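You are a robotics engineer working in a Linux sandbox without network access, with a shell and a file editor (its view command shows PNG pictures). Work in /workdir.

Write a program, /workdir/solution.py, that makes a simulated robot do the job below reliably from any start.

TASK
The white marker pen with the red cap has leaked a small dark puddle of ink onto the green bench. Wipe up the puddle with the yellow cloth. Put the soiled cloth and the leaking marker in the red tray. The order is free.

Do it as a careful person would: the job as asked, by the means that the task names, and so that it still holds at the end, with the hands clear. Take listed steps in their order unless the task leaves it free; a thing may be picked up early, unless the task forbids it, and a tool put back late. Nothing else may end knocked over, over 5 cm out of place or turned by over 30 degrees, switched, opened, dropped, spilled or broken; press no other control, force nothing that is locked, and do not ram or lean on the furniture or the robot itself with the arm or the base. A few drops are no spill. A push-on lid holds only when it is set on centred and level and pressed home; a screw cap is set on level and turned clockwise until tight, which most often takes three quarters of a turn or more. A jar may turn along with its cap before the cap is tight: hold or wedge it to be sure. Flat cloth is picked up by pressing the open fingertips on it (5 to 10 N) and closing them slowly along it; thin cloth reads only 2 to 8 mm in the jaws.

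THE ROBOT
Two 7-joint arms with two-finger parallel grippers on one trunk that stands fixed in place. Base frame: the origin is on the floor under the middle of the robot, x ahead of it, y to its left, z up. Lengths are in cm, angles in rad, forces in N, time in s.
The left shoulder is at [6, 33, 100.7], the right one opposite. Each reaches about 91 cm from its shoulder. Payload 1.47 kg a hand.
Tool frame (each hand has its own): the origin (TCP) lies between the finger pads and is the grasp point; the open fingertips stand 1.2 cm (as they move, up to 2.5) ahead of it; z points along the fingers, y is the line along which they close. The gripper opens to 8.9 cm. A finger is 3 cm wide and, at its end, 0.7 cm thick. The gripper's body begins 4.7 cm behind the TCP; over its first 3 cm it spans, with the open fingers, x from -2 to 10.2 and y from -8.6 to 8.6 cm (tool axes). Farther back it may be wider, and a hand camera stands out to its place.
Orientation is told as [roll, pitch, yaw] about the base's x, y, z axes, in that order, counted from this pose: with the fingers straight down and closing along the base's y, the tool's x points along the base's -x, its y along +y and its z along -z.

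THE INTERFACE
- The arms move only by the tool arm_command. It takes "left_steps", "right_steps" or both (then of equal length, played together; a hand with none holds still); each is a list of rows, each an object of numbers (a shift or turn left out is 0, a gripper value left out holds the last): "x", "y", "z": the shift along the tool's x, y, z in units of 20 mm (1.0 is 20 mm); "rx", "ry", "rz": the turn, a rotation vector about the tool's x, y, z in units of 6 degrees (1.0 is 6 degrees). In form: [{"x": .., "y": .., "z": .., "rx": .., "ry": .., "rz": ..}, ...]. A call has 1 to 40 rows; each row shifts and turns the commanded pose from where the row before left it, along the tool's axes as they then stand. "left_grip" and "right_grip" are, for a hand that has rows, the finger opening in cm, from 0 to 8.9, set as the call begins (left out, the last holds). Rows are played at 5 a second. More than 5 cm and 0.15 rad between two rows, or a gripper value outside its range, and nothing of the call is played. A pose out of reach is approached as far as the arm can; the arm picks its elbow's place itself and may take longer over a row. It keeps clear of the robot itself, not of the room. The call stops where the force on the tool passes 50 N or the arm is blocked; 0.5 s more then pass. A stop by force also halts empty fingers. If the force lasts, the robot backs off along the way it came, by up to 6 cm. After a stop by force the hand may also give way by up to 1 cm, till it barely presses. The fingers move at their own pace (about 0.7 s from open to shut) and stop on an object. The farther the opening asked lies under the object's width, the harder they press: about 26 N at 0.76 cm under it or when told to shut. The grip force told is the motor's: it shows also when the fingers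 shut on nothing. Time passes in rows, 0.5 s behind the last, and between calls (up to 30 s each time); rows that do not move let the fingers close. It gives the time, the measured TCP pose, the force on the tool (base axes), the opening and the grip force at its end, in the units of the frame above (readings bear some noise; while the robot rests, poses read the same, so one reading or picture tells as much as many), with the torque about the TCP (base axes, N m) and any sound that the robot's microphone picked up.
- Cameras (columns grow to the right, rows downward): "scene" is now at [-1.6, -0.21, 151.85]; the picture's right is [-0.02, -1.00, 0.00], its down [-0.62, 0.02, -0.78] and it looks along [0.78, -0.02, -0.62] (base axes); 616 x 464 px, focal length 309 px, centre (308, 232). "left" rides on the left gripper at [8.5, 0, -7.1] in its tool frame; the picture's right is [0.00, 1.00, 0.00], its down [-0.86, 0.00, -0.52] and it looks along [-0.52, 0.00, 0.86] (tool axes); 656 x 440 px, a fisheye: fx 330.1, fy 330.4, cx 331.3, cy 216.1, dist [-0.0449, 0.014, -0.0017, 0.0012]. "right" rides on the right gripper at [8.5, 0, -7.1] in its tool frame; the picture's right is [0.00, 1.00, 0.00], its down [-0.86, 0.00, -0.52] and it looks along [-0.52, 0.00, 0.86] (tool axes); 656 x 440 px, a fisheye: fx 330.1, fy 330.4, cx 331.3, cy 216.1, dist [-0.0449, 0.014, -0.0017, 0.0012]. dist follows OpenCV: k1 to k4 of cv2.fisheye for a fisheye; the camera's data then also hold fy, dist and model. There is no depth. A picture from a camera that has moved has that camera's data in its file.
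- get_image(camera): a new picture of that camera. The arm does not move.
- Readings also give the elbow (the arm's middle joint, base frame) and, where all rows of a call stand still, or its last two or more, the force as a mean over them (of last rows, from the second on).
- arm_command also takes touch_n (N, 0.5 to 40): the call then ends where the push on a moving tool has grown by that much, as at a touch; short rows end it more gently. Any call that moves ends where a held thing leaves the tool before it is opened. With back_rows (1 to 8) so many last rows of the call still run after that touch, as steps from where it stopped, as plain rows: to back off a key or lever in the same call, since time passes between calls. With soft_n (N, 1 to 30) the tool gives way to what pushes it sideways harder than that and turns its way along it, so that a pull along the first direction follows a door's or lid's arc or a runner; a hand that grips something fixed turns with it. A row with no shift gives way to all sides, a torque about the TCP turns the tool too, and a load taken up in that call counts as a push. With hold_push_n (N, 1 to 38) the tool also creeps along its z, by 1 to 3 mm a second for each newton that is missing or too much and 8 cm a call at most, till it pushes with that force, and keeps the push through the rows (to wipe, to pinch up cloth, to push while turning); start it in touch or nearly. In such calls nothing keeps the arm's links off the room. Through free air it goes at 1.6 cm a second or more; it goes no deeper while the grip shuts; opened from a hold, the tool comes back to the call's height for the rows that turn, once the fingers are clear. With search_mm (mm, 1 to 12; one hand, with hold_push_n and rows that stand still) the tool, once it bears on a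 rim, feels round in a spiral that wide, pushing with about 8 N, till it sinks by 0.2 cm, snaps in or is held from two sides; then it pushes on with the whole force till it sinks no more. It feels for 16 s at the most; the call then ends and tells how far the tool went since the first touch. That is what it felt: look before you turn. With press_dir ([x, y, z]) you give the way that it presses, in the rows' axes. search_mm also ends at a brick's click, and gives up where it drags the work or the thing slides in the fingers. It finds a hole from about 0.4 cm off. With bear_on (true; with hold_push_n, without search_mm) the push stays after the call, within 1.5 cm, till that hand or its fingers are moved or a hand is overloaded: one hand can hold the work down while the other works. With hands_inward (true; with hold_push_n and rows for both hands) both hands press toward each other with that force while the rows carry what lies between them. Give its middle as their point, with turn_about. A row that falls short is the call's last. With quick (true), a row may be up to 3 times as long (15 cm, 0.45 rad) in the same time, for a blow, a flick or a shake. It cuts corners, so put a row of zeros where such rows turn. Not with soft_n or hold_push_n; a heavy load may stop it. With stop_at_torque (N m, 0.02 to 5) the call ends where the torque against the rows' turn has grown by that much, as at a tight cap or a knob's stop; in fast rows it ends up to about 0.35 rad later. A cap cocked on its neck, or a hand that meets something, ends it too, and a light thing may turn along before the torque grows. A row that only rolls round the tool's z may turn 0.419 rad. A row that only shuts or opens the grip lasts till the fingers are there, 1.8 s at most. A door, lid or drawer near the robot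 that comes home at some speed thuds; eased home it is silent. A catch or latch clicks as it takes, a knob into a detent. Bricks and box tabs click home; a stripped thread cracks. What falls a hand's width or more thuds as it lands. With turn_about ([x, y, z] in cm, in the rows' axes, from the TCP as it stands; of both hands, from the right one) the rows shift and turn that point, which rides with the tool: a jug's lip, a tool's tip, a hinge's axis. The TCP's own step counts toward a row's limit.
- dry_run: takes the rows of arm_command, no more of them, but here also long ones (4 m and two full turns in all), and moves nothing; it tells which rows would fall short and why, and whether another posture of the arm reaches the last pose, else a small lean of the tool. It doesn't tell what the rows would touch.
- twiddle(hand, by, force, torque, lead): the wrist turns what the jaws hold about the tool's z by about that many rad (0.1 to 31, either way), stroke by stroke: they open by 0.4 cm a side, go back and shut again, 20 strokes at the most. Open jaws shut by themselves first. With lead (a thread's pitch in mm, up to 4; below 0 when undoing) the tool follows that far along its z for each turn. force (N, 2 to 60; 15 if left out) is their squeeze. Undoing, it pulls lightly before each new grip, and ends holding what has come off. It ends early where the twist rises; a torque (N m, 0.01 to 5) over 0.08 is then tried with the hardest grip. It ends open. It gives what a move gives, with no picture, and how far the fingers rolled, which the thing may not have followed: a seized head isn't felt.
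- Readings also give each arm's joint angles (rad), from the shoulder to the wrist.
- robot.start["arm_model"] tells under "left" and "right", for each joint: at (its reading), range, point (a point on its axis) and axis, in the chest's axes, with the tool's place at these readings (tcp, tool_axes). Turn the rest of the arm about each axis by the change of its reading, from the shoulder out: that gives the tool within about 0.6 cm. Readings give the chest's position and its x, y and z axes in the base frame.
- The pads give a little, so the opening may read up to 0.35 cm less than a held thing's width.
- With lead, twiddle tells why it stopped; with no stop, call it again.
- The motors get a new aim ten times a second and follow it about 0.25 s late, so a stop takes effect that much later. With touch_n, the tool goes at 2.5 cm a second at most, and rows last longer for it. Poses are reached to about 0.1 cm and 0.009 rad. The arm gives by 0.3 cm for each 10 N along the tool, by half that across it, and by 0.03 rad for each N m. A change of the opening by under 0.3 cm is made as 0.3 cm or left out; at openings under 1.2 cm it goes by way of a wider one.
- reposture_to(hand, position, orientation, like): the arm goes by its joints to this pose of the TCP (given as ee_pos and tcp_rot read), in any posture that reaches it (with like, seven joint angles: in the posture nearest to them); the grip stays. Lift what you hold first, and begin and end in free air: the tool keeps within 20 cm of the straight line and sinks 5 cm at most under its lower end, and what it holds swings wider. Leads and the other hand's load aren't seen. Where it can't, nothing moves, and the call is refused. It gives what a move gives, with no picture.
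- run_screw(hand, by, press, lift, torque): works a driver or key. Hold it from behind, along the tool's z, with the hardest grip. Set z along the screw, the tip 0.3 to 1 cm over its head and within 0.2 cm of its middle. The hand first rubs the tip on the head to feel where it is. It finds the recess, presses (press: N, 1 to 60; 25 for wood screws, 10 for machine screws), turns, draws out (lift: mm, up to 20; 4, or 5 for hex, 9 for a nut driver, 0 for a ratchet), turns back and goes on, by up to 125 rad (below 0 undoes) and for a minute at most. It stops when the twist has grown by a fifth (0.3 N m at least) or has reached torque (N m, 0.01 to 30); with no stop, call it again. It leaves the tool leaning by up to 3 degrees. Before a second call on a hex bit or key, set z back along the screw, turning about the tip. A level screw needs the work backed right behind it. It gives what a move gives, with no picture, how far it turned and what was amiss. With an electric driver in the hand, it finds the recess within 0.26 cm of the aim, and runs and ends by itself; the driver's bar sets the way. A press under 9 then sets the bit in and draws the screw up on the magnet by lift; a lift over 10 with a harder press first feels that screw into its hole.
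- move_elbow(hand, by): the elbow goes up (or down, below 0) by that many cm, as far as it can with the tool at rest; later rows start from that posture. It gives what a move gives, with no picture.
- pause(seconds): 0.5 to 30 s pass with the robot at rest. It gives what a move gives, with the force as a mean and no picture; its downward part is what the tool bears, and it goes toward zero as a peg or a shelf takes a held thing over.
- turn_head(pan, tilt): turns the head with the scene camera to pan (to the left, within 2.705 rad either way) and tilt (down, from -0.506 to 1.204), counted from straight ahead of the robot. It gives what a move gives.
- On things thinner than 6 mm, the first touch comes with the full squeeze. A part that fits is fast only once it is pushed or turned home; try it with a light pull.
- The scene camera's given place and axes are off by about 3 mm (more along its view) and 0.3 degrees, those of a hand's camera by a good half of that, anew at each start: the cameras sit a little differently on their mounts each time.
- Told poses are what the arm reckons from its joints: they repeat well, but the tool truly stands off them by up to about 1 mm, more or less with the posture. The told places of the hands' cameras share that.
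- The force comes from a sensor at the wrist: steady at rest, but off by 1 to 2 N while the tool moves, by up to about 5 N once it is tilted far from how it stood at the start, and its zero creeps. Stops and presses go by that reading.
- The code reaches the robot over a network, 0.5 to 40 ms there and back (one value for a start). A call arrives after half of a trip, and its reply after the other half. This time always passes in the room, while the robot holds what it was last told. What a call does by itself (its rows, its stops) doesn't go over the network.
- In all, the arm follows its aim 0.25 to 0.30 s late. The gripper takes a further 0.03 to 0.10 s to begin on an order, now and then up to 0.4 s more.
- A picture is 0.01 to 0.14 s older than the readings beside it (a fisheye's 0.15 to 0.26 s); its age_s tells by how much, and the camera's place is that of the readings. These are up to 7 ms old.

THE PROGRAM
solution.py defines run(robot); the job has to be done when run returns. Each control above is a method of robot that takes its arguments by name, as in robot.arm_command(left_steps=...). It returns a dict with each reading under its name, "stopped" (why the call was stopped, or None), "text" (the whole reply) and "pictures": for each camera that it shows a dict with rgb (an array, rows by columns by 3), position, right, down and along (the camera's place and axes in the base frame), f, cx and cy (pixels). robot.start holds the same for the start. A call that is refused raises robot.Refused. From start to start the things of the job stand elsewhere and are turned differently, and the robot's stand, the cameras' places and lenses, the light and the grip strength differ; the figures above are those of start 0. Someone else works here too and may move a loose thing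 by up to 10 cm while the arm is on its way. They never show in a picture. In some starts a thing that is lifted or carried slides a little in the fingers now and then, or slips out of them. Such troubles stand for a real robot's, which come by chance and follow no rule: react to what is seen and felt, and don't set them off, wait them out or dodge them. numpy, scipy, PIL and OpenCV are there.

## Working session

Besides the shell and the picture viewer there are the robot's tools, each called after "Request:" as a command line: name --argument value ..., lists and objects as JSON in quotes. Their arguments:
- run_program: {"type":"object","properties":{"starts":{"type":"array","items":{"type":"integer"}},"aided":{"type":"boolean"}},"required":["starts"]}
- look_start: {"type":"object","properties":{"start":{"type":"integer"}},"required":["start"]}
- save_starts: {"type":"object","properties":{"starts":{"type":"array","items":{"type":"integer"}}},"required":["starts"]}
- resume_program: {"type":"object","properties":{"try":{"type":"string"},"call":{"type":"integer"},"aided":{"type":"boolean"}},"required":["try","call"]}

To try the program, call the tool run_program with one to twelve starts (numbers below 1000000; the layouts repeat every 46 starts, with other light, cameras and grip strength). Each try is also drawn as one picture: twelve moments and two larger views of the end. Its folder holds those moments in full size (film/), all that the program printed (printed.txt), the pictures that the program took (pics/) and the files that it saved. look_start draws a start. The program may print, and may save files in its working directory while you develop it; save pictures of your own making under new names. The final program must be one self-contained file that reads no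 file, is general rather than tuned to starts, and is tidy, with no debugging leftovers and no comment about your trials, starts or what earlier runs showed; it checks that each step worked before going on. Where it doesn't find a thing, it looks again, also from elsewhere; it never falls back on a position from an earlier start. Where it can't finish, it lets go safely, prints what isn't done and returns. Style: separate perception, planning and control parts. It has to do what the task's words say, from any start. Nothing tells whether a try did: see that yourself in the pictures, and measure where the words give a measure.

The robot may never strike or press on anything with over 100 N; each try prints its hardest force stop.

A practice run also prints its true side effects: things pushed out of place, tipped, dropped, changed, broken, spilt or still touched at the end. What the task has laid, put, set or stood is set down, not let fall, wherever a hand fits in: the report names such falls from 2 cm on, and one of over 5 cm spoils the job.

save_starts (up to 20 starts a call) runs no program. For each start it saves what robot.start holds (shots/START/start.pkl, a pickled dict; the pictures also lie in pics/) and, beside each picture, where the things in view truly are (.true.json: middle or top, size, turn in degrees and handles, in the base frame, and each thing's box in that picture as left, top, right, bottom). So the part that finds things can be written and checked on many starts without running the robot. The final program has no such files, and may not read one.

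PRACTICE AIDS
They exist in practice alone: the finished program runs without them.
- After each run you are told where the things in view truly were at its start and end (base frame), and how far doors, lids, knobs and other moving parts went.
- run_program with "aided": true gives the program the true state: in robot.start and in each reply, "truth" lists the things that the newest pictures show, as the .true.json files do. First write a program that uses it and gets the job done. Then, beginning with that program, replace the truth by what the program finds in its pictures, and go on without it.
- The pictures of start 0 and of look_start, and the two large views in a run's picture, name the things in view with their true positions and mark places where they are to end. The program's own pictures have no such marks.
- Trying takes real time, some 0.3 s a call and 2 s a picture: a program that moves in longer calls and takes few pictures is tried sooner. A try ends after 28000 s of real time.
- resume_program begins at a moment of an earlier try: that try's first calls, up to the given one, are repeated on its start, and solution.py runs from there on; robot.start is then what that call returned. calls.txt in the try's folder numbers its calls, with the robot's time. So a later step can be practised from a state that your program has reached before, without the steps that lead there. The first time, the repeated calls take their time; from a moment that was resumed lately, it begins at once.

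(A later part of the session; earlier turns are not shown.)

```bash
cd /workdir; cat src/a_head.py src/b_perception.py
```

```text
"""Wipe up the ink with the cloth; put the cloth and the marker in the red tray.

Perception flattens camera pictures onto level planes and finds the things by
colour and size. Planning chooses hand poses that are in reach and clear of the
containers. Control turns poses into arm rows. The job ties these together and
checks every step. Lengths are in cm, angles in rad, all in the base frame.
"""
from dataclasses import dataclass, replace
from itertools import combinations, product

import cv2
import numpy as np
from scipy import ndimage
from scipy.spatial.transform import Rotation

TRAY_LENGTH, TRAY_WIDTH, TRAY_HEIGHT = 22.0, 19.0, 5.5
TRAY_WALL, TRAY_FLOOR = 1.2, 0.3
BIN_HEIGHT, BIN_LIP, BIN_HEAP = 7.5, 2.0, 17.0
MARKER_LENGTH, MARKER_RADIUS = 13.5, 0.9
BARREL_LENGTH, BARREL_SHIFT = 7.7, 1.9
FINGERTIP = 2.45
UP = np.array([0.0, 0.0, 1.0])


def heading(angle):
    return np.array([np.cos(angle), np.sin(angle)])


def bearing(vector):
    return float(np.arctan2(vector[1], vector[0]))


def at_height(xy, z):
    return np.array([xy[0], xy[1], z], float)


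def unit(vector):
    return vector / np.linalg.norm(vector)


def distance(a, b):
    return float(np.linalg.norm(np.subtract(a, b)))


# ---------------------------------------------------------------- perception

class Grid:
    """A level raster whose columns run along x and whose rows run along y."""

    def __init__(self, centre, half, cell):
        self.cell = cell
        self.origin = np.subtract(centre, half).astype(float)
        columns, rows = (2 * np.broadcast_to(half, 2) / cell).astype(int) + 1
        self.shape = (rows, columns)
        self.xy = self.world(np.dstack(np.meshgrid(np.arange(columns), np.arange(rows))))

    def world(self, index):
        return self.origin + np.asarray(index, float) * self.cell

    def sample(self, layer, xy):
        index = np.moveaxis((np.asarray(xy) - self.origin) / self.cell, -1, 0)
        values = ndimage.map_coordinates(np.asarray(layer, np.float32), index[::-1].reshape(2, -1),
                                         order=1, mode='nearest')
        return values.reshape(index.shape[1:])

    def signed_distance(self, mask):
        """Distance to the mask's edge, negative inside it."""
        def depth(area):
            return np.maximum(cv2.distanceTransform(area.astype(np.uint8), cv2.DIST_L2, 5) - 0.5, 0)
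        return np.clip((depth(~mask) - depth(mask)) * self.cell, -99, 99)

    def grown(self, mask, by):
        return self.signed_distance(mask) <= by

    def area(self, mask):
        return float(np.count_nonzero(mask)) * self.cell ** 2

    def blobs(self, mask, least, most=np.inf):
        count, labels, stats, _ = cv2.connectedComponentsWithStats(mask.astype(np.uint8))
        areas = stats[:, cv2.CC_STAT_AREA] * self.cell ** 2
        return [labels == i for i in range(1, count) if least <= areas[i] <= most]


WORK_AREA = Grid((58.0, 0.0), (46.0, 66.0), 0.25)


class Colours:
    """Colour classes of a picture."""

    def __init__(self, rgb, seen):
        red, green, blue = np.moveaxis(rgb.astype(np.float32), -1, 0)
        hue, saturation, value = np.moveaxis(cv2.cvtColor(rgb, cv2.COLOR_RGB2HSV), -1, 0)
        self.seen = seen
        self.value = value
        self.green = (green - red > np.maximum(8, 0.09 * green)) & (blue < 1.08 * green)
        self.red = ((hue <= 8) | (hue >= 172)) & (saturation > 100) & (value > 40)
        self.blue = (hue > 98) & (hue < 112) & (saturation > 130) & (value > 30)
        self.yellow = (hue >= 16) & (hue <= 33) & (saturation > 85) & (value > 60)
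        self.bright_yellow = self.yellow & (saturation > 135)
        self.white = (saturation < 85) & (value > 90) & (green - red < 0.07 * green)
        self.dark = seen & (value < 45) & ~self.green & ~self.red & ~self.blue


def white_balanced(rgb):
    """The picture with its colour cast evened out, so that the lightest pale parts are a warm white."""
    pixels = rgb[::4, ::4].reshape(-1, 3) + 1.0
    pale = (pixels.min(1) > 0.45 * pixels.max(1)) & (pixels.max(1) < 252)
    lightest = pixels[np.argsort(pale * pixels.min(1))[-400:]]
    gains = np.clip((1.04, 1.0, 0.9) / np.median(lightest / lightest[:, 1:2], axis=0), 0.7, 1.4)
    return np.minimum(rgb * (gains / gains.min()), 255).astype(np.uint8)


class View:
    """A picture with the place and lens of its camera."""

    def __init__(self, picture):
        self.camera = picture
        self.rgb = cv2.GaussianBlur(white_balanced(np.ascontiguousarray(picture['rgb'], np.uint8)), (0, 0), 0.7)
        self.position = np.array(picture['position'], float)
        self.axes = np.array([picture['right'], picture['down'], picture['along']], float)

    def project(self, points):
        camera = self.camera
        x, y, z = np.moveaxis((points - self.position) @ self.axes.T, -1, 0)
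        radius = np.hypot(x, y) + 1e-9
        angle = np.arctan2(radius, z)
        if camera.get('model') == 'fisheye':
            bent = angle * np.polyval([*camera['dist'][::-1], 1.0], angle ** 2)
        else:
            bent = np.tan(np.minimum(angle, 1.2))
        column = camera['cx'] + camera['f'] * bent * x / radius
        row = camera['cy'] + camera.get('fy', camera['f']) * bent * y / radius
        column[angle > 1.03] = -9
        return column.astype(np.float32), row.astype(np.float32)

    def colours_at(self, points):
        column, row = self.project(points)
        rows, columns = self.rgb.shape[:2]
        seen = (column >= 0) & (column <= columns - 1) & (row >= 0) & (row <= rows - 1)
        rgb = cv2.remap(self.rgb, column, row, cv2.INTER_LINEAR)
        rgb[~seen] = 0
        return Colours(rgb, seen)

    def flatten(self, grid, z):
        """The picture as it falls on the level plane at height z."""
        return self.colours_at(np.dstack([grid.xy, np.full(grid.shape, z)]))


@dataclass
class Tray:
    centre: np.ndarray
    angle: float

    def signed_distance(self, xy):
        """Distance to the rim's outer edge, negative inside it."""
        axes = np.array([heading(self.angle), heading(self.angle + np.pi / 2)])
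        beyond = np.abs((xy - self.centre) @ axes.T) - (TRAY_LENGTH / 2, TRAY_WIDTH / 2)
        return np.linalg.norm(np.maximum(beyond, 0), axis=-1) + np.minimum(beyond.max(-1), 0)

    def kept_off(self, xy, gap):
        """The points, moved outwards where they are nearer to the rim than the gap."""
        slope = [self.signed_distance(xy + step) - self.signed_distance(xy - step) for step in 0.5 * np.eye(2)]
        return xy + (np.maximum(0.0, gap - self.signed_distance(xy)) * slope).T


@dataclass
class Marker:
    centre: np.ndarray
    angle: float

    def along(self, offsets):
        """Points on the axis; the cap lies at positive offsets."""
        return self.centre + np.multiply.outer(offsets, heading(self.angle))

    def axis(self, z):
        """Points from end to end of the marker, at this height."""
        return np.array([at_height(xy, z) for xy in self.along(np.linspace(-0.5, 0.5, 7) * MARKER_LENGTH)])


@dataclass
class Patch:
    """Something flat on the bench, as the points that it covers."""
    points: np.ndarray
    cell: float

    @property
    def centre(self):
        return self.points.mean(0)

    @property
    def area(self):
        return len(self.points) * self.cell ** 2

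    def mask(self, grid):
        index = np.rint((self.points - grid.origin) / grid.cell).astype(int)
        index = index[((index >= 0) & (index < grid.shape[::-1])).all(1)]
        mask = np.zeros(grid.shape, bool)
        mask[index[:, 1], index[:, 0]] = True
        return grid.grown(mask, self.cell / 2)


def convex_fill(mask):
    filled = np.zeros(mask.shape, np.uint8)
    if mask.any():
        cv2.fillConvexPoly(filled, cv2.convexHull(cv2.findNonZero(mask.astype(np.uint8))), 1)
    return filled > 0


def find_bench_height(views):
    """The height at which the views agree best on where the bench is bare."""
    def agreement(grid, z):
        flats = [view.flatten(grid, z) for view in views]
        same = differing = 0
        for a, b in combinations(flats, 2):
            same += np.count_nonzero(a.bright_yellow & b.bright_yellow)
            differing += np.count_nonzero(a.bright_yellow & b.green | a.green & b.bright_yellow)
        return same / (same + differing + 30 / grid.cell ** 2)

    coarse = Grid((58.0, 0.0), (46.0, 66.0), 1.0)
    rough = max(np.arange(55.0, 96.0, 1.5), key=lambda z: agreement(coarse, z))
    fine = Grid((58.0, 0.0), (46.0, 66.0), 0.4)
    height = max(rough + np.arange(-1.5, 1.6, 0.25), key=lambda z: agreement(fine, z))
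    return float(height) if agreement(fine, height) > 0.5 else None


def find_tray(views, bench, known=None):
    """Fits the rim's rectangle to what is red both at rim height and at the bench.

    A known tray is kept unless the views clearly speak for another place.
    """
    grid = WORK_AREA
    red, bare = np.zeros(grid.shape, bool), np.zeros(grid.shape, bool)
    for view in views:
        rim, foot = view.flatten(grid, bench + TRAY_HEIGHT), view.flatten(grid, bench)
        red |= rim.red & grid.grown(foot.red, 1.0)
        bare |= rim.green | grid.grown(foot.green, -1.0)
    blobs = grid.blobs(red & ~bare, 40)
    if not blobs:
        return None
    evidence = np.where(bare, -1.0, red).astype(np.float32)
    middle = grid.xy[max(blobs, key=np.count_nonzero)].mean(0)
    local = Grid((0.0, 0.0), 24.0, 0.25)
    box = (int(TRAY_LENGTH / local.cell) + 1, int(TRAY_WIDTH / local.cell) + 1)

    def fit(angle):
        axes = np.array([heading(angle), heading(angle + np.pi / 2)])
        score = cv2.blur(grid.sample(evidence, middle + local.xy @ axes), box, borderType=cv2.BORDER_CONSTANT)
        return Tray(middle + local.xy[score >= score.max() - 0.002].mean(0) @ axes, angle)

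    def support(tray):
        return float(evidence[tray.signed_distance(grid.xy) < 0].mean())

    rough = max(map(fit, np.radians(np.arange(0, 180, 6))), key=support)
    tray = max(map(fit, rough.angle + np.radians(np.arange(-4, 5))), key=support)
    if support(tray) < 0.42:
        return None
    return known if known and support(known) > support(tray) - 0.07 else tray


def find_bins(view, bench, seen_from):
    """The footprint of the blue bins on WORK_AREA, with the part hidden behind the wall that faces seen_from."""
    def silhouette(z):
        blue = view.flatten(WORK_AREA, z).blue
        return convex_fill(np.any(WORK_AREA.blobs(blue, 12) or [blue & False], axis=0))

    seen = silhouette(bench + BIN_HEIGHT) & WORK_AREA.grown(silhouette(bench), BIN_LIP)
    if not seen.any():
        return seen
    towards = WORK_AREA.xy[seen] - seen_from
    behind = 12 * heading(bearing(towards[np.linalg.norm(towards, axis=1).argmin()]))
    return convex_fill(seen | ndimage.shift(seen, behind[::-1] / WORK_AREA.cell, order=0))


def find_marker(view, z, tray=None):
    """A white barrel whose axis lies at height z, with a red cap at one end."""
    flat = view.flatten(WORK_AREA, z)
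    found = []
    for level in (90, 125, 160, 195, 230):
        for blob in WORK_AREA.blobs(flat.white & (flat.value > level), 4, 32):
            grid = Grid(WORK_AREA.xy[blob].mean(0), 11.0, 0.1)
            found.append(measure_marker(grid, view, z, level, tray))
    return max(filter(None, found), key=lambda pair: pair[0], default=(0, None))[1]


def measure_marker(grid, view, z, level, tray):
    """Score and pose of the white blob of this brightness in the middle of the grid, if it is the marker."""
    flat, middle = view.flatten(grid, z), grid.xy.mean((0, 1))
    blobs = grid.blobs(ndimage.binary_fill_holes(flat.white & (flat.value > level)), 4, 32)
    if not blobs:
        return None
    points = min((grid.xy[blob] for blob in blobs), key=lambda p: distance(p.mean(0), middle))
    centre = points.mean(0)
    spread, axes = np.linalg.eigh(np.cov(points.T))
    width, length = np.sqrt(12 * spread)
    across, along = axes.T
    widening = np.hypot(1.0, (centre - view.position[:2]) @ across / (view.position[2] - z))
    if not (5.5 < length < 9.5 and 1.0 < width < 2 * MARKER_RADIUS * widening + 0.9):
        return None

    def share(layer, lengthwise, sideways):
        spots = [centre + a * along + b * widening * across for a, b in product(lengthwise, sideways)]
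        return float(grid.sample(layer, np.array(spots)).mean())

    def cap_likeness(side):
        stretch = side * (length / 2 + np.linspace(1.2, 3.8, 8))
        return share(flat.red, stretch, (-0.3, 0, 0.3)), share(flat.red, stretch, (-1.8, 1.8))

    side = max((1, -1), key=lambda s: np.dot(cap_likeness(s), (1, -0.6)))
    cap, red_beside_cap = cap_likeness(side)
    in_tray = tray is not None and tray.signed_distance(centre) < -2.0
    red_beside_barrel = share(flat.red, np.linspace(-3, 3, 7), (-1.6, 1.6))
    if cap < 0.6 or (not in_tray and max(red_beside_cap, red_beside_barrel) > 0.55):
        return None
    shift = 0.0 if in_tray else BARREL_SHIFT
    misfit = abs(length - BARREL_LENGTH) + 2 * abs(width - 2 * MARKER_RADIUS * widening) + level / 200
    return cap - 0.2 * misfit, Marker(centre + side * along * shift, bearing(side * along))


def find_marker_shift(view, ends):
    """How far the marker lies, towards its cap, from where these two ends are expected."""
    middle, axis = ends.mean(0), unit(ends[1] - ends[0])
    facing = unit(np.cross(axis, np.cross(view.position - middle, axis)))
    offsets = np.arange(-14.0, 14.0, 0.1)
    strip = view.colours_at(middle + MARKER_RADIUS * facing + offsets[None, :, None] * axis)
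    redness = np.select([strip.red, strip.seen & ~strip.dark], [1, -1])[0]

    def agreement(shift):
        marker = np.abs(offsets - shift) < MARKER_LENGTH / 2
        barrel = np.abs(offsets - shift + BARREL_SHIFT) < BARREL_LENGTH / 2
        return redness[marker & ~barrel].sum() - redness[barrel].sum() - 2 * abs(shift)
    return float(max(np.arange(-8.0, 8.1, 0.25), key=agreement))


def find_cloth(view, z):
    """The largest piece of yellow that is cloth-sized."""
    flat = view.flatten(WORK_AREA, z)
    blobs = [blob for blob in WORK_AREA.blobs(flat.yellow, 30, 600) if flat.bright_yellow[blob].mean() > 0.4]
    if not blobs:
        return None
    return Patch(WORK_AREA.xy[max(blobs, key=np.count_nonzero)], WORK_AREA.cell)


def islands(flat, least, most):
    """The blobs on WORK_AREA that have green all round them."""
    enclosed = ndimage.binary_fill_holes(flat.green) & ~flat.green
    return [ndimage.binary_fill_holes(blob) for blob in WORK_AREA.blobs(enclosed, least, most)]


def find_blots(view, bench):
    """Compact, partly black islands that have the size of a puddle."""
    flat = view.flatten(WORK_AREA, bench)
    coloured = flat.red | flat.blue | flat.bright_yellow
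    return [blob for blob in islands(flat, 5, 32)
            if flat.dark[blob].mean() > 0.15 and coloured[blob].mean() < 0.1
            and WORK_AREA.signed_distance(blob).min() < -1.15]


def find_puddle(views, bench):
    """The blot that two views show in the same place, as only a flat one does."""
    best, puddle = 0.62, None
    for first, second in combinations([find_blots(view, bench) for view in views], 2):
        for a, b in product(first, second):
            overlap = np.count_nonzero(a & b) / np.count_nonzero(a | b)
            if overlap > best:
                best, puddle = overlap, Patch(WORK_AREA.xy[a | b], WORK_AREA.cell)
    return puddle


def find_bare_bench(views, bench):
    """Where on WORK_AREA some view shows only bench or cloth."""
    flats = [view.flatten(WORK_AREA, bench) for view in views]
    bare = np.any([flat.green | flat.bright_yellow for flat in flats], axis=0)
    return ~np.any(WORK_AREA.blobs(~bare, 1.5), axis=0)


def find_loose_things(views, bench):
    """Where on WORK_AREA any view shows a small island that is darker than a glint."""
    loose = np.zeros(WORK_AREA.shape, bool)
    for view in views:
        flat = view.flatten(WORK_AREA, bench)
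        for blob in islands(flat, 1.5, 40):
            around = ndimage.binary_dilation(blob, iterations=3) & ~blob
            if np.percentile(flat.value[blob], 35) < 0.9 * np.median(flat.value[around]):
                loose |= blob
    return loose


def find_ink(view, bench, puddle):
    """The ink that is left about the puddle's place; None if that place is hidden."""
    grid = Grid(puddle.centre, 7.0, 0.08)
    flat = view.flatten(grid, bench)
    place = puddle.mask(grid)
    hidden = grid.grown(flat.yellow | flat.red | ~flat.seen, 0.6)
    if hidden[place].mean() > 0.05:
        return None
    surroundings = cv2.medianBlur(np.ascontiguousarray(flat.value), 31)
    ink = grid.grown(place, 1.5) & ~hidden & (flat.dark | (flat.value < 0.72 * surroundings))
    return Patch(grid.xy[ink], grid.cell)
```

```bash
cd /workdir; cat src/c_planning.py src/d_control.py
```

```text
# ------------------------------------------------------------------ planning

FINGERS_DOWN = np.diag([-1.0, 1.0, -1.0])
HAND_CAMERA = np.array([8.5, 0.0, -7.1])
ROLLING_OPENING, MARKER_OPENING, CLOTH_OPENING, FULL_OPENING = 1.5, 3.0, 6.0, 8.9
LOOK, STANDOFF, RUN_UP = 24.0, 13.0, 13.0
TRAY_PLAY = 4.4


@dataclass
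class Pose:
    """The TCP's place, the hand's unwrapped yaw, and the way and angle that the fingers lean."""
    position: np.ndarray
    yaw: float
    lean: np.ndarray

    def __post_init__(self):
        tilt = Rotation.from_rotvec([self.lean[1], -self.lean[0], 0.0])
        self.axes = (tilt * Rotation.from_rotvec(self.yaw * UP)).as_matrix() @ FINGERS_DOWN

    @classmethod
    def from_axes(cls, position, axes, near_yaw=0.0):
        lean = heading(bearing(axes[:, 2])) * np.arccos(np.clip(-axes[2, 2], -1, 1))
        upright = Rotation.from_rotvec([-lean[1], lean[0], 0.0]).as_matrix() @ axes
        turn = (bearing(-upright[:, 0]) - near_yaw + np.pi) % (2 * np.pi) - np.pi
        return cls(np.array(position, float), near_yaw + turn, lean)

    @classmethod
    def aimed(cls, point, ahead, yaw, lean):
        """The pose that has the point so far ahead of the TCP."""
        return cls(np.array(point, float), yaw, lean).backed(ahead)

    @property
    def tip(self):
        return self.position + FINGERTIP * self.axes[:, 2]

    def shifted(self, by):
        return replace(self, position=self.position + by)

    def backed(self, by):
        return self.shifted(-by * self.axes[:, 2])

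    def backed_to(self, z):
        """Backed out along the fingers until the TCP is no lower than z."""
        return self.backed(max(0.0, z - self.position[2]) / -self.axes[2, 2])

    def towards(self, other, part):
        return Pose(self.position + part * (other.position - self.position),
                    self.yaw + part * (other.yaw - self.yaw), self.lean + part * (other.lean - self.lean))

    def carry(self, points):
        """Points of the tool frame in the base frame."""
        return points @ self.axes.T + self.position


class Reach:
    """What one arm can get to, judged by its wrist's place and its last joint's range."""

    def __init__(self, side, start):
        model = start['arm_model'][side]
        shoulder, _, _, elbow, wrist = np.array(model['point'])[:5]
        along, _, ahead = (model['tcp'] - wrist) @ np.array(model['tool_axes']).T
        self.outward = 1.0 if side == 'left' else -1.0
        self.shoulder = shoulder + start['chest position']
        self.span = distance(shoulder, elbow) + distance(elbow, wrist) - 1.8
        self.hand_length = abs(ahead)
        self.wrist_offset = np.sqrt(distance(model['tcp'], wrist) ** 2 - ahead ** 2)

    def bearing_of(self, point):
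        return bearing(point[:2] - self.shoulder[:2])

    def flange(self, pose):
        return pose.position - self.hand_length * pose.axes[:, 2] - self.shoulder

    def stretch(self, pose):
        """The least distance from the shoulder to the wrist."""
        flange = self.flange(pose)
        lengthwise = flange @ pose.axes[:, 2]
        return np.hypot(lengthwise, np.sqrt(max(flange @ flange - lengthwise ** 2, 0.0)) - self.wrist_offset)

    def admit(self, pose):
        """The pose with its yaw wound into the last joint's range, or None if out of reach."""
        towards = bearing(self.flange(pose))
        turn = self.outward * (pose.yaw - towards) % (2 * np.pi)
        if not (15 < self.stretch(pose) < self.span and 0.25 < turn < 5.4):
            return None
        return replace(pose, yaw=towards + self.outward * turn)

    def drawn_in(self, pose):
        """The pose moved level towards the shoulder as far as it takes to be in reach."""
        inward = at_height(-heading(self.bearing_of(pose.position)), 0.0)
        poses = (pose.shifted(by * inward) for by in np.arange(0.0, 15.0, 0.5))
        return next((near for near in poses if self.stretch(near) < self.span), pose)

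    def aim(self, point, ahead, yaw, least_lean=0.0):
        """The most upright pose in reach that has the point so far ahead of the TCP."""
        outward = heading(self.bearing_of(point))
        poses = (self.admit(Pose.aimed(point, ahead, yaw, outward * lean))
                 for lean in np.arange(least_lean, 0.9, 0.04))
        return next((pose for pose in poses if pose), None)

    def easy_yaw(self, point):
        """A yaw at which the camera looks away from the shoulder."""
        return self.bearing_of(point) + 0.5 * self.outward

    def high_pose(self, ahead, aside):
        place = self.shoulder + (ahead, aside * self.outward, 8.0)
        return Pose(place, self.easy_yaw(place), np.zeros(2))

    def parking(self):
        return self.high_pose(20.0, 28.0)

    def ready(self):
        return self.high_pose(44.0, -8.0)

    def plain_posture(self, pose):
        """Rough joint angles for the pose with the shoulder facing it and the elbow up."""
        towards = self.bearing_of(pose.position)
        return [-self.outward * towards, 0.1, 0.0, 1.6, 0.0, 1.5, self.outward * (pose.yaw - towards) - np.pi]


def hand_outline(opening):
    """Points on the hand's surface, in the tool frame."""
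    finger = [(0.7, FINGERTIP), (1.4, 1.6), (1.5, 0.0), (1.5, -1.5)]
    linkage = [(2.1, -2.3), (3.1, -3.1), (4.1, -3.8), (5.1, -4.4), (4.4, -6.0)]
    points = [(x, side * (opening / 2 + y), z) for side in (-1, 1)
              for part, xs in ((finger, (-1.6, 0, 1.6)), (linkage, (-1.2, 1.2))) for x in xs for y, z in part]
    points += product((-2.4, 2.4), (-5.3, -2.5, 0, 2.5, 5.3), (-4.7,))
    points += product((-3.2, 0, 3.2), (-5.3, 0, 5.3), (-8.0, -11.5, -15.0, -20.0))
    points += product((-5.6,), (-1.6, 1.6), (-8.5, -12.0))
    points += product((7.0, 10.3), (-1.7, 1.7), (-5.8, -9.5))
    return np.array(points)


class Room:
    """The bench, the tray's walls and the bins with their heaps, as things to keep clear of."""

    def __init__(self, bench, tray, bins):
        self.bench, self.tray = bench, tray
        self.bin_distance = WORK_AREA.signed_distance(bins)

    def gaps(self, points, in_tray=False):
        """How far each point is from the containers, for a hand inside or outside the tray."""
        xy, height = points[..., :2], points[..., 2] - self.bench
        to_bin, to_rim = WORK_AREA.sample(self.bin_distance, xy), self.tray.signed_distance(xy)
        to_wall = -to_rim - TRAY_WALL if in_tray else to_rim
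        undercut = 0.8 * BIN_LIP * np.clip(1.1 - 1.2 * height / BIN_HEIGHT, 0.0, 1.0)
        solids = ((to_wall, TRAY_HEIGHT), (to_bin + undercut, BIN_HEIGHT), (to_bin + undercut + 1.2, BIN_HEAP))
        return np.min([np.maximum(beside, height - top) for beside, top in solids], axis=0)

    def in_tray(self, point):
        return self.tray.signed_distance(point[:2]) < -TRAY_WALL

    def floor_under(self, point):
        return self.bench + TRAY_FLOOR * self.in_tray(point)

    def clearance(self, poses, outline):
        """The least gap to the containers, and of the hand's body to the bench."""
        points = np.array([pose.carry(outline) for pose in poses])
        body = points[:, outline[:, 2] < -3.0, 2]
        return min(self.gaps(points, self.in_tray(poses[0].tip)).min(), body.min() - self.bench)

    def approach_clearance(self, pose, outline):
        return self.clearance([pose.backed(by) for by in (0, 1.5, 3, 5, 8, 12, 16, 20)], outline)


@dataclass
class Approach:
    """Where the hand comes down at the marker; with a stroke it is to roll the marker, not to take it."""
    pose: Pose
    opening: float
    stroke: np.ndarray = None


def cheapest(options, penalty):
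    """Of (cost, choice) pairs, the choice with the least cost plus penalty."""
    best, least = None, np.inf
    for cost, choice in sorted(options, key=lambda option: option[0]):
        if cost >= least:
            break
        total = cost + penalty(choice)
        if total < least:
            best, least = choice, total
    return best


def crowding(clearance):
    return np.inf if clearance < -0.4 else max(0.0, 1.5 - clearance) + 8 * max(0.0, 0.5 - clearance)


def plan_look(reach, room, point, yaw_now):
    """A pose above the point from which no container hides it."""
    yaws = [yaw_now] + [reach.easy_yaw(point) + reach.outward * turn for turn in np.arange(0.0, 4.6, 0.5)]
    poses = filter(None, (reach.aim(point, LOOK, yaw) for yaw in yaws))

    def penalty(pose):
        gaps = room.gaps(np.linspace(point + 2 * UP, pose.carry(HAND_CAMERA), 30), room.in_tray(point))
        return max(0.0, min(gaps[0], 2.5) - gaps.min())
    return cheapest([(0.1 * rank, pose) for rank, pose in enumerate(poses)], penalty)


def plan_marker_grasp(reach, room, marker, yaw_now, blocked):
    """Fingers across the marker, leaning a little from what stands next to it, and unlike the blocked tries."""
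    outline = hand_outline(MARKER_OPENING)
    floor = room.floor_under(marker.centre)
    axis = at_height(heading(marker.angle), 0.0)
    options = []
    for flip, roll, pitch in product((0, np.pi), np.radians(np.arange(-21, 22, 3)), np.radians(np.arange(-30, 31, 10))):
        turn = Rotation.from_rotvec(roll * axis) * Rotation.from_euler('yz', [pitch, marker.angle + flip])
        axes = turn.as_matrix() @ FINGERS_DOWN
        for offset in np.arange(-4.0, 4.1, 1.0):
            pose = Pose.from_axes(at_height(marker.along(offset), floor + MARKER_RADIUS), axes)
            pose = reach.admit(pose.backed((pose.carry(outline)[:, 2].min() - floor) / axes[2, 2]))
            if pose:
                cost = 3.5 * abs(roll) + 3 * abs(pitch) + 0.2 * abs(offset) + 0.08 * abs(pose.yaw - yaw_now)
                cost += 2 * sum(distance(pose.backed(8).position, old.backed(8).position) < 1.2 for old in blocked)
                options.append((cost, pose))
    margin = 0.4 + 0.3 * len(blocked)

    def penalty(pose):
        clearance = room.approach_clearance(pose, outline)
        return np.inf if clearance < min(margin, 1.3) else crowding(clearance)

    pose = cheapest(options, penalty)
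    return pose and Approach(pose, MARKER_OPENING)


def plan_rolling(reach, room, marker, yaw_now):
    """Fingertips on top of the marker, and the stroke that rolls it away from the nearest wall."""
    outline = hand_outline(ROLLING_OPENING)
    z = room.floor_under(marker.centre) + MARKER_RADIUS
    across = [heading(marker.angle + side * np.pi / 2) for side in (1, -1)]
    away = max(across, key=lambda way: room.gaps(marker.axis(z) + at_height(3 * way, 0.0)).mean())
    options = []
    for flip, lean, pitch in product((0, np.pi), np.radians(np.arange(0, 37, 4)), np.radians(np.arange(-24, 25, 8))):
        above = Pose.aimed(at_height(marker.centre, z), FINGERTIP + MARKER_RADIUS, bearing(away) + flip,
                           pitch * heading(marker.angle) - lean * away)
        for overreach in (-0.6, -0.3, 0.0):
            pose = reach.admit(above.shifted(overreach * np.cos(flip) * above.axes[:, 0]))
            if pose:
                cost = 2 * lean + 4 * abs(pitch) - 3 * overreach + 0.08 * abs(pose.yaw - yaw_now)
                options.append((cost, Approach(pose, ROLLING_OPENING, (1 + np.cos(lean)) * (overreach + 1.0) * away)))
    return cheapest(options, lambda approach: crowding(room.approach_clearance(approach.pose, outline)))


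def plan_drawing_out(reach, room, pose, held):
    """The pose nearby from which the held marker can go up without catching under a rim."""
    lengthened = held + 0.08 * (held - held.mean(0))
    outline = np.vstack([hand_outline(2 * MARKER_RADIUS), lengthened + (0, 1.3, 0), lengthened - (0, 1.3, 0)])
    options = []
    for by, way, turn in product(np.arange(0.0, 4.1, 0.5), np.arange(12) * np.pi / 6, (0.0, -0.3, 0.3, -0.6, 0.6)):
        axes = Rotation.from_rotvec(turn * UP).as_matrix() @ pose.axes
        out = reach.admit(Pose.from_axes(pose.position + at_height(by * heading(way), 0.3), axes))
        if out:
            options.append((1.5 * by + 6 * abs(turn), out))
    return cheapest(options, lambda out: crowding(room.approach_clearance(out, outline))) or pose


def plan_marker_placing(reach, room, held, yaw_now):
    """The marker level on the tray's floor, to one side so that the cloth has room.

    held gives points on the marker's axis in the tool frame, from end to end.
    """
    tray, outline = room.tray, hand_outline(MARKER_OPENING)
    axis = unit(held[-1] - held[0])
    below = unit(np.array([0.0, 0.0, 1.0]) - axis[2] * axis)
    in_hand = np.array([axis, np.cross(below, axis), below])
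    options = []
    for quarter, aside, roll in product(range(4), np.arange(-4.5, 4.6, 1.5), np.radians(np.arange(-36, 37, 4))):
        angle = tray.angle + quarter * np.pi / 2
        level = at_height(heading(angle), 0.0)
        on_floor = np.array([level, np.cross(-UP, level), -UP]).T
        axes = Rotation.from_rotvec(roll * level).as_matrix() @ on_floor @ in_hand
        middle = at_height(tray.centre + aside * heading(angle + np.pi / 2),
                           room.bench + TRAY_FLOOR + MARKER_RADIUS + 0.25)
        pose = reach.admit(Pose.from_axes(middle - axes @ held.mean(0), axes))
        if pose:
            pose = pose.shifted(UP * max(0.0, room.bench + TRAY_FLOOR + 0.1 - pose.carry(outline)[:, 2].min()))
            cost = 3 * abs(roll) + 0.3 * (4.5 - abs(aside)) + 0.2 * abs(pose.yaw - yaw_now) + 0.4 * (quarter % 2)
            options.append((cost, pose))

    def penalty(pose):
        if not reach.admit(pose.shifted(7 * UP)):
            return np.inf
        return crowding(room.clearance([pose, pose.shifted(3 * UP)], np.vstack([outline, held])) - 0.6)
    return cheapest(options, penalty)


def plan_low_route(reach, room, start, end, held):
    """Raised poses through which hand and marker pass clear, as low as they can be."""
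    outline = np.vstack([hand_outline(2 * MARKER_RADIUS), held])
    for height in (9.0, 11.0, 13.0, 16.0, BIN_HEAP + 3):
        first, last = (reach.drawn_in(pose.backed_to(pose.position[2] + room.bench + height - lowest))
                       for pose, lowest in ((start, start.carry(held)[:, 2].min()), (end, end.carry(held)[:, 2].min())))
        unturned = reach.drawn_in(replace(first, position=last.position))
        enough = min(1.2, room.clearance([first], outline) - 0.1)
        for route in ([first, last], [first, unturned, last]):
            way = [a.towards(b, part) for a, b in zip(route, route[1:]) for part in np.linspace(0, 1, 25)]
            if room.clearance(way, outline) > enough:
                return route
    return [first, last]


def plan_pinch(reach, room, cloth, loose_distance, yaw_now):
    """Both fingertips flat on the cloth near its middle, and on nothing that lies under it."""
    grid = Grid(cloth.centre, 18.0, cloth.cell)
    depth = -grid.signed_distance(cloth.mask(grid))
    spots = grid.xy[::4, ::4][depth[::4, ::4] > 0.7]
    outline = hand_outline(CLOTH_OPENING)
    options = []
    for spot, inside, free in zip(spots, grid.sample(depth, spots), WORK_AREA.sample(loose_distance, spots)):
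        cost = 0.25 * distance(spot, cloth.centre) + 2 * max(0.0, 2.5 - inside) + max(0.0, 6.0 - free)
        options += [(cost + 0.1 * abs(np.sin(turn)), (spot, reach.bearing_of(spot) + turn))
                    for turn in np.radians(np.arange(0, 360, 30))]

    def pose_for(spot, yaw):
        outward = heading(yaw) * np.sign(heading(yaw) @ (spot - reach.shoulder[:2]))
        for lean in np.arange(0.0, 0.68, 0.06):
            tip = at_height(spot, room.floor_under(spot) + 1.5 * np.sin(lean))
            pose = reach.admit(Pose.aimed(tip, FINGERTIP, yaw, outward * lean))
            if pose:
                return pose
        return None

    def penalty(choice):
        pose = pose_for(*choice)
        if not pose:
            return np.inf
        clearance = room.approach_clearance(pose, outline)
        return 3 * np.linalg.norm(pose.lean) + 0.05 * abs(pose.yaw - yaw_now) + crowding(clearance - 0.5)

    choice = cheapest(options, penalty)
    return pose_for(*choice) if choice else None


def plan_run_up(reach, room, target, bare_distance, loose_distance, yaw_now):
    """The pose beside the ink from which the cloth, broadside on, has the freest way to slide over it."""
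    options = []
    for angle, side in product(np.radians(np.arange(0, 360, 6)), (-1, 1)):
        lane = target + np.multiply.outer(np.linspace(-RUN_UP - 3, 3, 14), heading(angle))
        tight = np.maximum(0, 7 - WORK_AREA.sample(bare_distance, lane)) ** 2
        risky = np.maximum(0, 10 - WORK_AREA.sample(loose_distance, lane)) ** 2
        options.append((tight.mean() + 2 * risky.mean(), (angle, angle + side * np.pi / 2)))

    def pose_for(angle, yaw):
        far_side = target + 3 * heading(reach.bearing_of(target))
        over = reach.aim(at_height(far_side, room.bench), FINGERTIP, yaw)
        beside = at_height(target - RUN_UP * heading(angle), room.bench)
        return over and reach.aim(beside, FINGERTIP, yaw, np.linalg.norm(over.lean))

    def penalty(choice):
        pose = pose_for(*choice)
        if not pose:
            return np.inf
        run = at_height(target - pose.tip[:2], 0.0)
        clearance = room.clearance([pose.shifted(part * run) for part in (0, 0.5, 1)], hand_outline(0.3))
        return 3 * np.linalg.norm(pose.lean) + 0.2 * abs(pose.yaw - yaw_now) + crowding(clearance - 0.5)

    choice = cheapest(options, penalty)
    return pose_for(*choice) if choice else None


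def plan_strokes(start, target, tray):
    """From the run-up across the ink, then to and fro and in circles over it, clear of the tray."""
    ahead = unit(target - start)
    axes = np.array([ahead, (-ahead[1], ahead[0])])
    strokes = [(2.5, 0.0), (-3.0, 1.2), (2.5, 1.2), (-3.0, -1.2), (2.5, -1.2)]
    circles = [1.8 * heading(angle) for angle in np.arange(0, 6 * np.pi, np.pi / 6)]
    return tray.kept_off(target + np.array(strokes + circles + [(-4.0, 0.0)]) @ axes, 2.6)


def plan_cloth_placing(reach, room, spot, yaw_now):
    """Fingertips just over the tray's floor, with the cloth's folds along the tray."""
    tip = at_height(spot, room.bench + TRAY_FLOOR + 2.0)
    poses = [(turn, reach.aim(tip, FINGERTIP, room.tray.angle + turn)) for turn in np.arange(8) * np.pi / 4]
    options = [(abs(np.sin(turn)) + 0.2 * abs(pose.yaw - yaw_now), pose) for turn, pose in poses if pose]
    return cheapest(options, lambda pose: crowding(room.clearance([pose], hand_outline(CLOTH_OPENING)) - 0.6))


def plan_tray_push(reach, room, points, gap, homes, loose_distance, yaw_now):
    """First and last pose of a push on a wall that takes the tray so far from the points, and leaves it near a home."""
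    tray, outline = room.tray, hand_outline(FULL_OPENING)
    taken = (loose_distance < 0) | (room.bin_distance < 0)
    taken = WORK_AREA.xy[taken & (tray.signed_distance(WORK_AREA.xy) > 0)]
    options = []
    for quarter, flip in product(range(4), (0, np.pi)):
        angle = tray.angle + quarter * np.pi / 2
        shifts = np.multiply.outer(np.arange(1.0, 12.1, 0.5), heading(angle))
        shift = next((by for by in shifts if tray.signed_distance(points - by).min() > gap), None)
        if shift is None:
            continue
        wall = tray.centre - heading(angle) * (TRAY_WIDTH if quarter % 2 else TRAY_LENGTH) / 2
        last = reach.aim(at_height(wall + shift - 1.4 * heading(angle), room.bench + 3.0), FINGERTIP, angle + flip)
        out_of_place = min(distance(tray.centre + shift, home) for home in homes)
        if last and out_of_place < TRAY_PLAY:
            swept = np.count_nonzero(tray.signed_distance(taken - shift) < -TRAY_WALL) * WORK_AREA.cell ** 2
            cost = out_of_place + 0.3 * np.linalg.norm(shift) + 0.3 * swept + 0.2 * abs(last.yaw - yaw_now)
            options.append((cost, (last.shifted(at_height(-shift - 1.8 * heading(angle), 0.0)), last)))
    return cheapest(options, lambda poses: crowding(room.approach_clearance(poses[0], outline)))


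def plan_free_spot(reaches, room, bare_distance, near, room_needed):
    """A bare place near the given one that all these arms get to with little lean."""
    spots, free = WORK_AREA.xy[::6, ::6].reshape(-1, 2), bare_distance[::6, ::6].ravel()
    options = [(0.1 * distance(spot, near) + max(0.0, room_needed - width), spot)
               for spot, width in zip(spots, free) if width > room_needed / 2]

    def penalty(spot):
        poses = [reach.aim(at_height(spot, room.bench), FINGERTIP, reach.easy_yaw(spot)) for reach in reaches]
        if not all(poses):
            return np.inf
        clearance = room.clearance(poses, hand_outline(MARKER_OPENING))
        return 8 * max(np.linalg.norm(pose.lean) for pose in poses) + crowding(clearance - 1.0)
    return cheapest(options, penalty)


# ------------------------------------------------------------------- control

class Setback(Exception):
    """A step did not work; it may be tried again after a new look."""


class Rig:
    """The robot with its newest readings."""

    def __init__(self, robot):
        self.robot = robot
        self.readings = robot.start

    def call(self, control, **arguments):
        """Runs one of the robot's controls; tells why it was stopped, if it was."""
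        try:
            self.readings = getattr(self.robot, control)(**arguments)
        except self.robot.Refused as refusal:
            raise Setback(f'a move was refused: {refusal}') from refusal
        return self.readings['stopped']

    def command(self, **arguments):
        return self.call('arm_command', **arguments)

    def view(self, camera):
        return View(self.robot.get_image(camera=camera)['pictures'][camera])

    def head_view(self, point):
        """Turns the head towards a point and takes a picture."""
        sight = point - self.robot.start['pictures']['scene']['position']
        tilt = np.arctan2(-sight[2], np.hypot(*sight[:2]))
        self.robot.turn_head(pan=bearing(sight), tilt=float(np.clip(tilt, -0.5, 1.2)))
        return self.view('scene')


class Arm:
    """One arm, moved from pose to pose; speeds are in cm a row."""

    ROWS_A_CALL = 40
    TURN_A_ROW = 0.12

    def __init__(self, rig, side):
        self.rig, self.side = rig, side
        self.reach = Reach(side, rig.robot.start)
        self.yaw = 0.0
        self.unwound = False
        self.load = None
        self.least_gap = 0.0

    def reading(self, name):
        return self.rig.readings[f'{self.side}_{name}']

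    @property
    def pose(self):
        axes = Rotation.from_euler('xyz', self.reading('tcp_rot')).as_matrix() @ FINGERS_DOWN
        return Pose.from_axes(self.reading('ee_pos'), axes, self.yaw)

    @property
    def gap(self):
        return self.reading('finger_gap')

    def view(self):
        return self.rig.view(self.side)

    def rows_through(self, poses, speed):
        steps = [self.pose]
        for target in poses:
            start = steps[-1]
            turn = abs(target.yaw - start.yaw) + distance(target.lean, start.lean)
            count = int(np.ceil(max(distance(start.position, target.position) / speed, turn / self.TURN_A_ROW, 1e-6)))
            steps += [start.towards(target, (i + 1) / count) for i in range(count)]
        rows = []
        for before, after in zip(steps, steps[1:]):
            shift = before.axes.T @ (after.position - before.position) / 2.0
            turn = Rotation.from_matrix(before.axes.T @ after.axes).as_rotvec() / np.radians(6)
            rows.append(dict(zip(('x', 'y', 'z', 'rx', 'ry', 'rz'), map(float, (*shift, *turn)))))
        return rows, [step.yaw for step in steps]

    def play(self, rows, yaws=None, opening=None, push=None, touch=None):
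        """Plays the rows; tells whether they all ran."""
        options = {}
        if opening is not None:
            options[f'{self.side}_grip'] = float(opening)
        if push:
            options.update(hold_push_n=push, press_dir=[float(part) for part in self.pose.axes.T @ -UP])
        if touch:
            options.update(touch_n=touch)
        batch = self.ROWS_A_CALL if yaws is None or np.ptp(yaws) < 2.8 else 22
        for first in range(0, len(rows), batch):
            stopped = self.rig.command(**{f'{self.side}_steps': rows[first:first + batch]}, **options)
            self.yaw = self.pose.yaw
            if stopped and self.load:
                self.rig.command(**{f'{self.side}_steps': [{}] * 3})
            self.check_load()
            if stopped:
                return False
        return True

    def check_load(self):
        if self.load and self.gap < self.least_gap:
            lost, self.load = self.load, None
            raise Setback(f'the {lost} slipped out of the {self.side} hand')

    def miss(self, target):
        pose = self.pose
        return distance(pose.position, target.position) + 12 * distance(pose.axes, target.axes)

    def move(self, target, speed=3.5, opening=None, slack=0.35):
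        """Goes to the pose through free air and makes sure that it got there."""
        if not target:
            raise Setback(f'a place is out of the {self.side} arm\'s reach')
        for _ in range(2):
            if self.miss(target) < slack and (opening is None or abs(opening - self.gap) < 0.3):
                return
            if not self.play(*self.rows_through([target], speed), opening=opening):
                raise Setback(f'the {self.side} hand was stopped on its way')
        if self.miss(target) > max(slack, 2.5):
            self.unwound = False
            raise Setback(f'the {self.side} hand did not get to its place')

    def unwind(self):
        """Goes by the joints to the ready pose, in a posture that leaves all of them room to turn."""
        ready = self.reach.ready()
        self.move(self.reach.drawn_in(self.pose.backed_to(ready.position[2])), slack=4.0)
        self.rig.call('reposture_to', hand=self.side, position=ready.position.tolist(),
                      orientation=[0.0, 0.0, ready.yaw], like=self.reach.plain_posture(ready))
        self.yaw, self.unwound = ready.yaw, True

    def feel(self, target, force=4.0, speed=0.5):
        """Goes towards the pose until a touch repeats at one place; tells how far short it ended."""
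        short = np.inf
        for _ in range(4):
            arrived = self.play(*self.rows_through([target], speed), touch=force)
            before, short = short, distance(self.pose.position, target.position)
            if arrived or before - short < 0.2:
                break
        return short

    def slide(self, spots, push, speed=1.0):
        """Slides the fingertips through the spots while pressing down."""
        pose = self.pose
        poses = [pose.shifted(at_height(spot - pose.tip[:2], 0.0)) for spot in spots]
        self.play([{}] * 4, push=push)
        if not self.play(self.rows_through(poses, speed)[0], push=push):
            raise Setback('a stroke along the bench was stopped')

    def set_opening(self, opening, push=None):
        self.play([{}] * 2, opening=opening, push=push)

    def grasp(self, name, least_gap):
        """Takes note of what the shut fingers hold."""
        if self.gap < least_gap:
            raise Setback(f'the {self.side} hand missed the {name}')
        self.load, self.least_gap = name, least_gap

    def release(self, opening):
        self.load = None
        self.set_opening(opening)
        self.play([{}] * 2)
```

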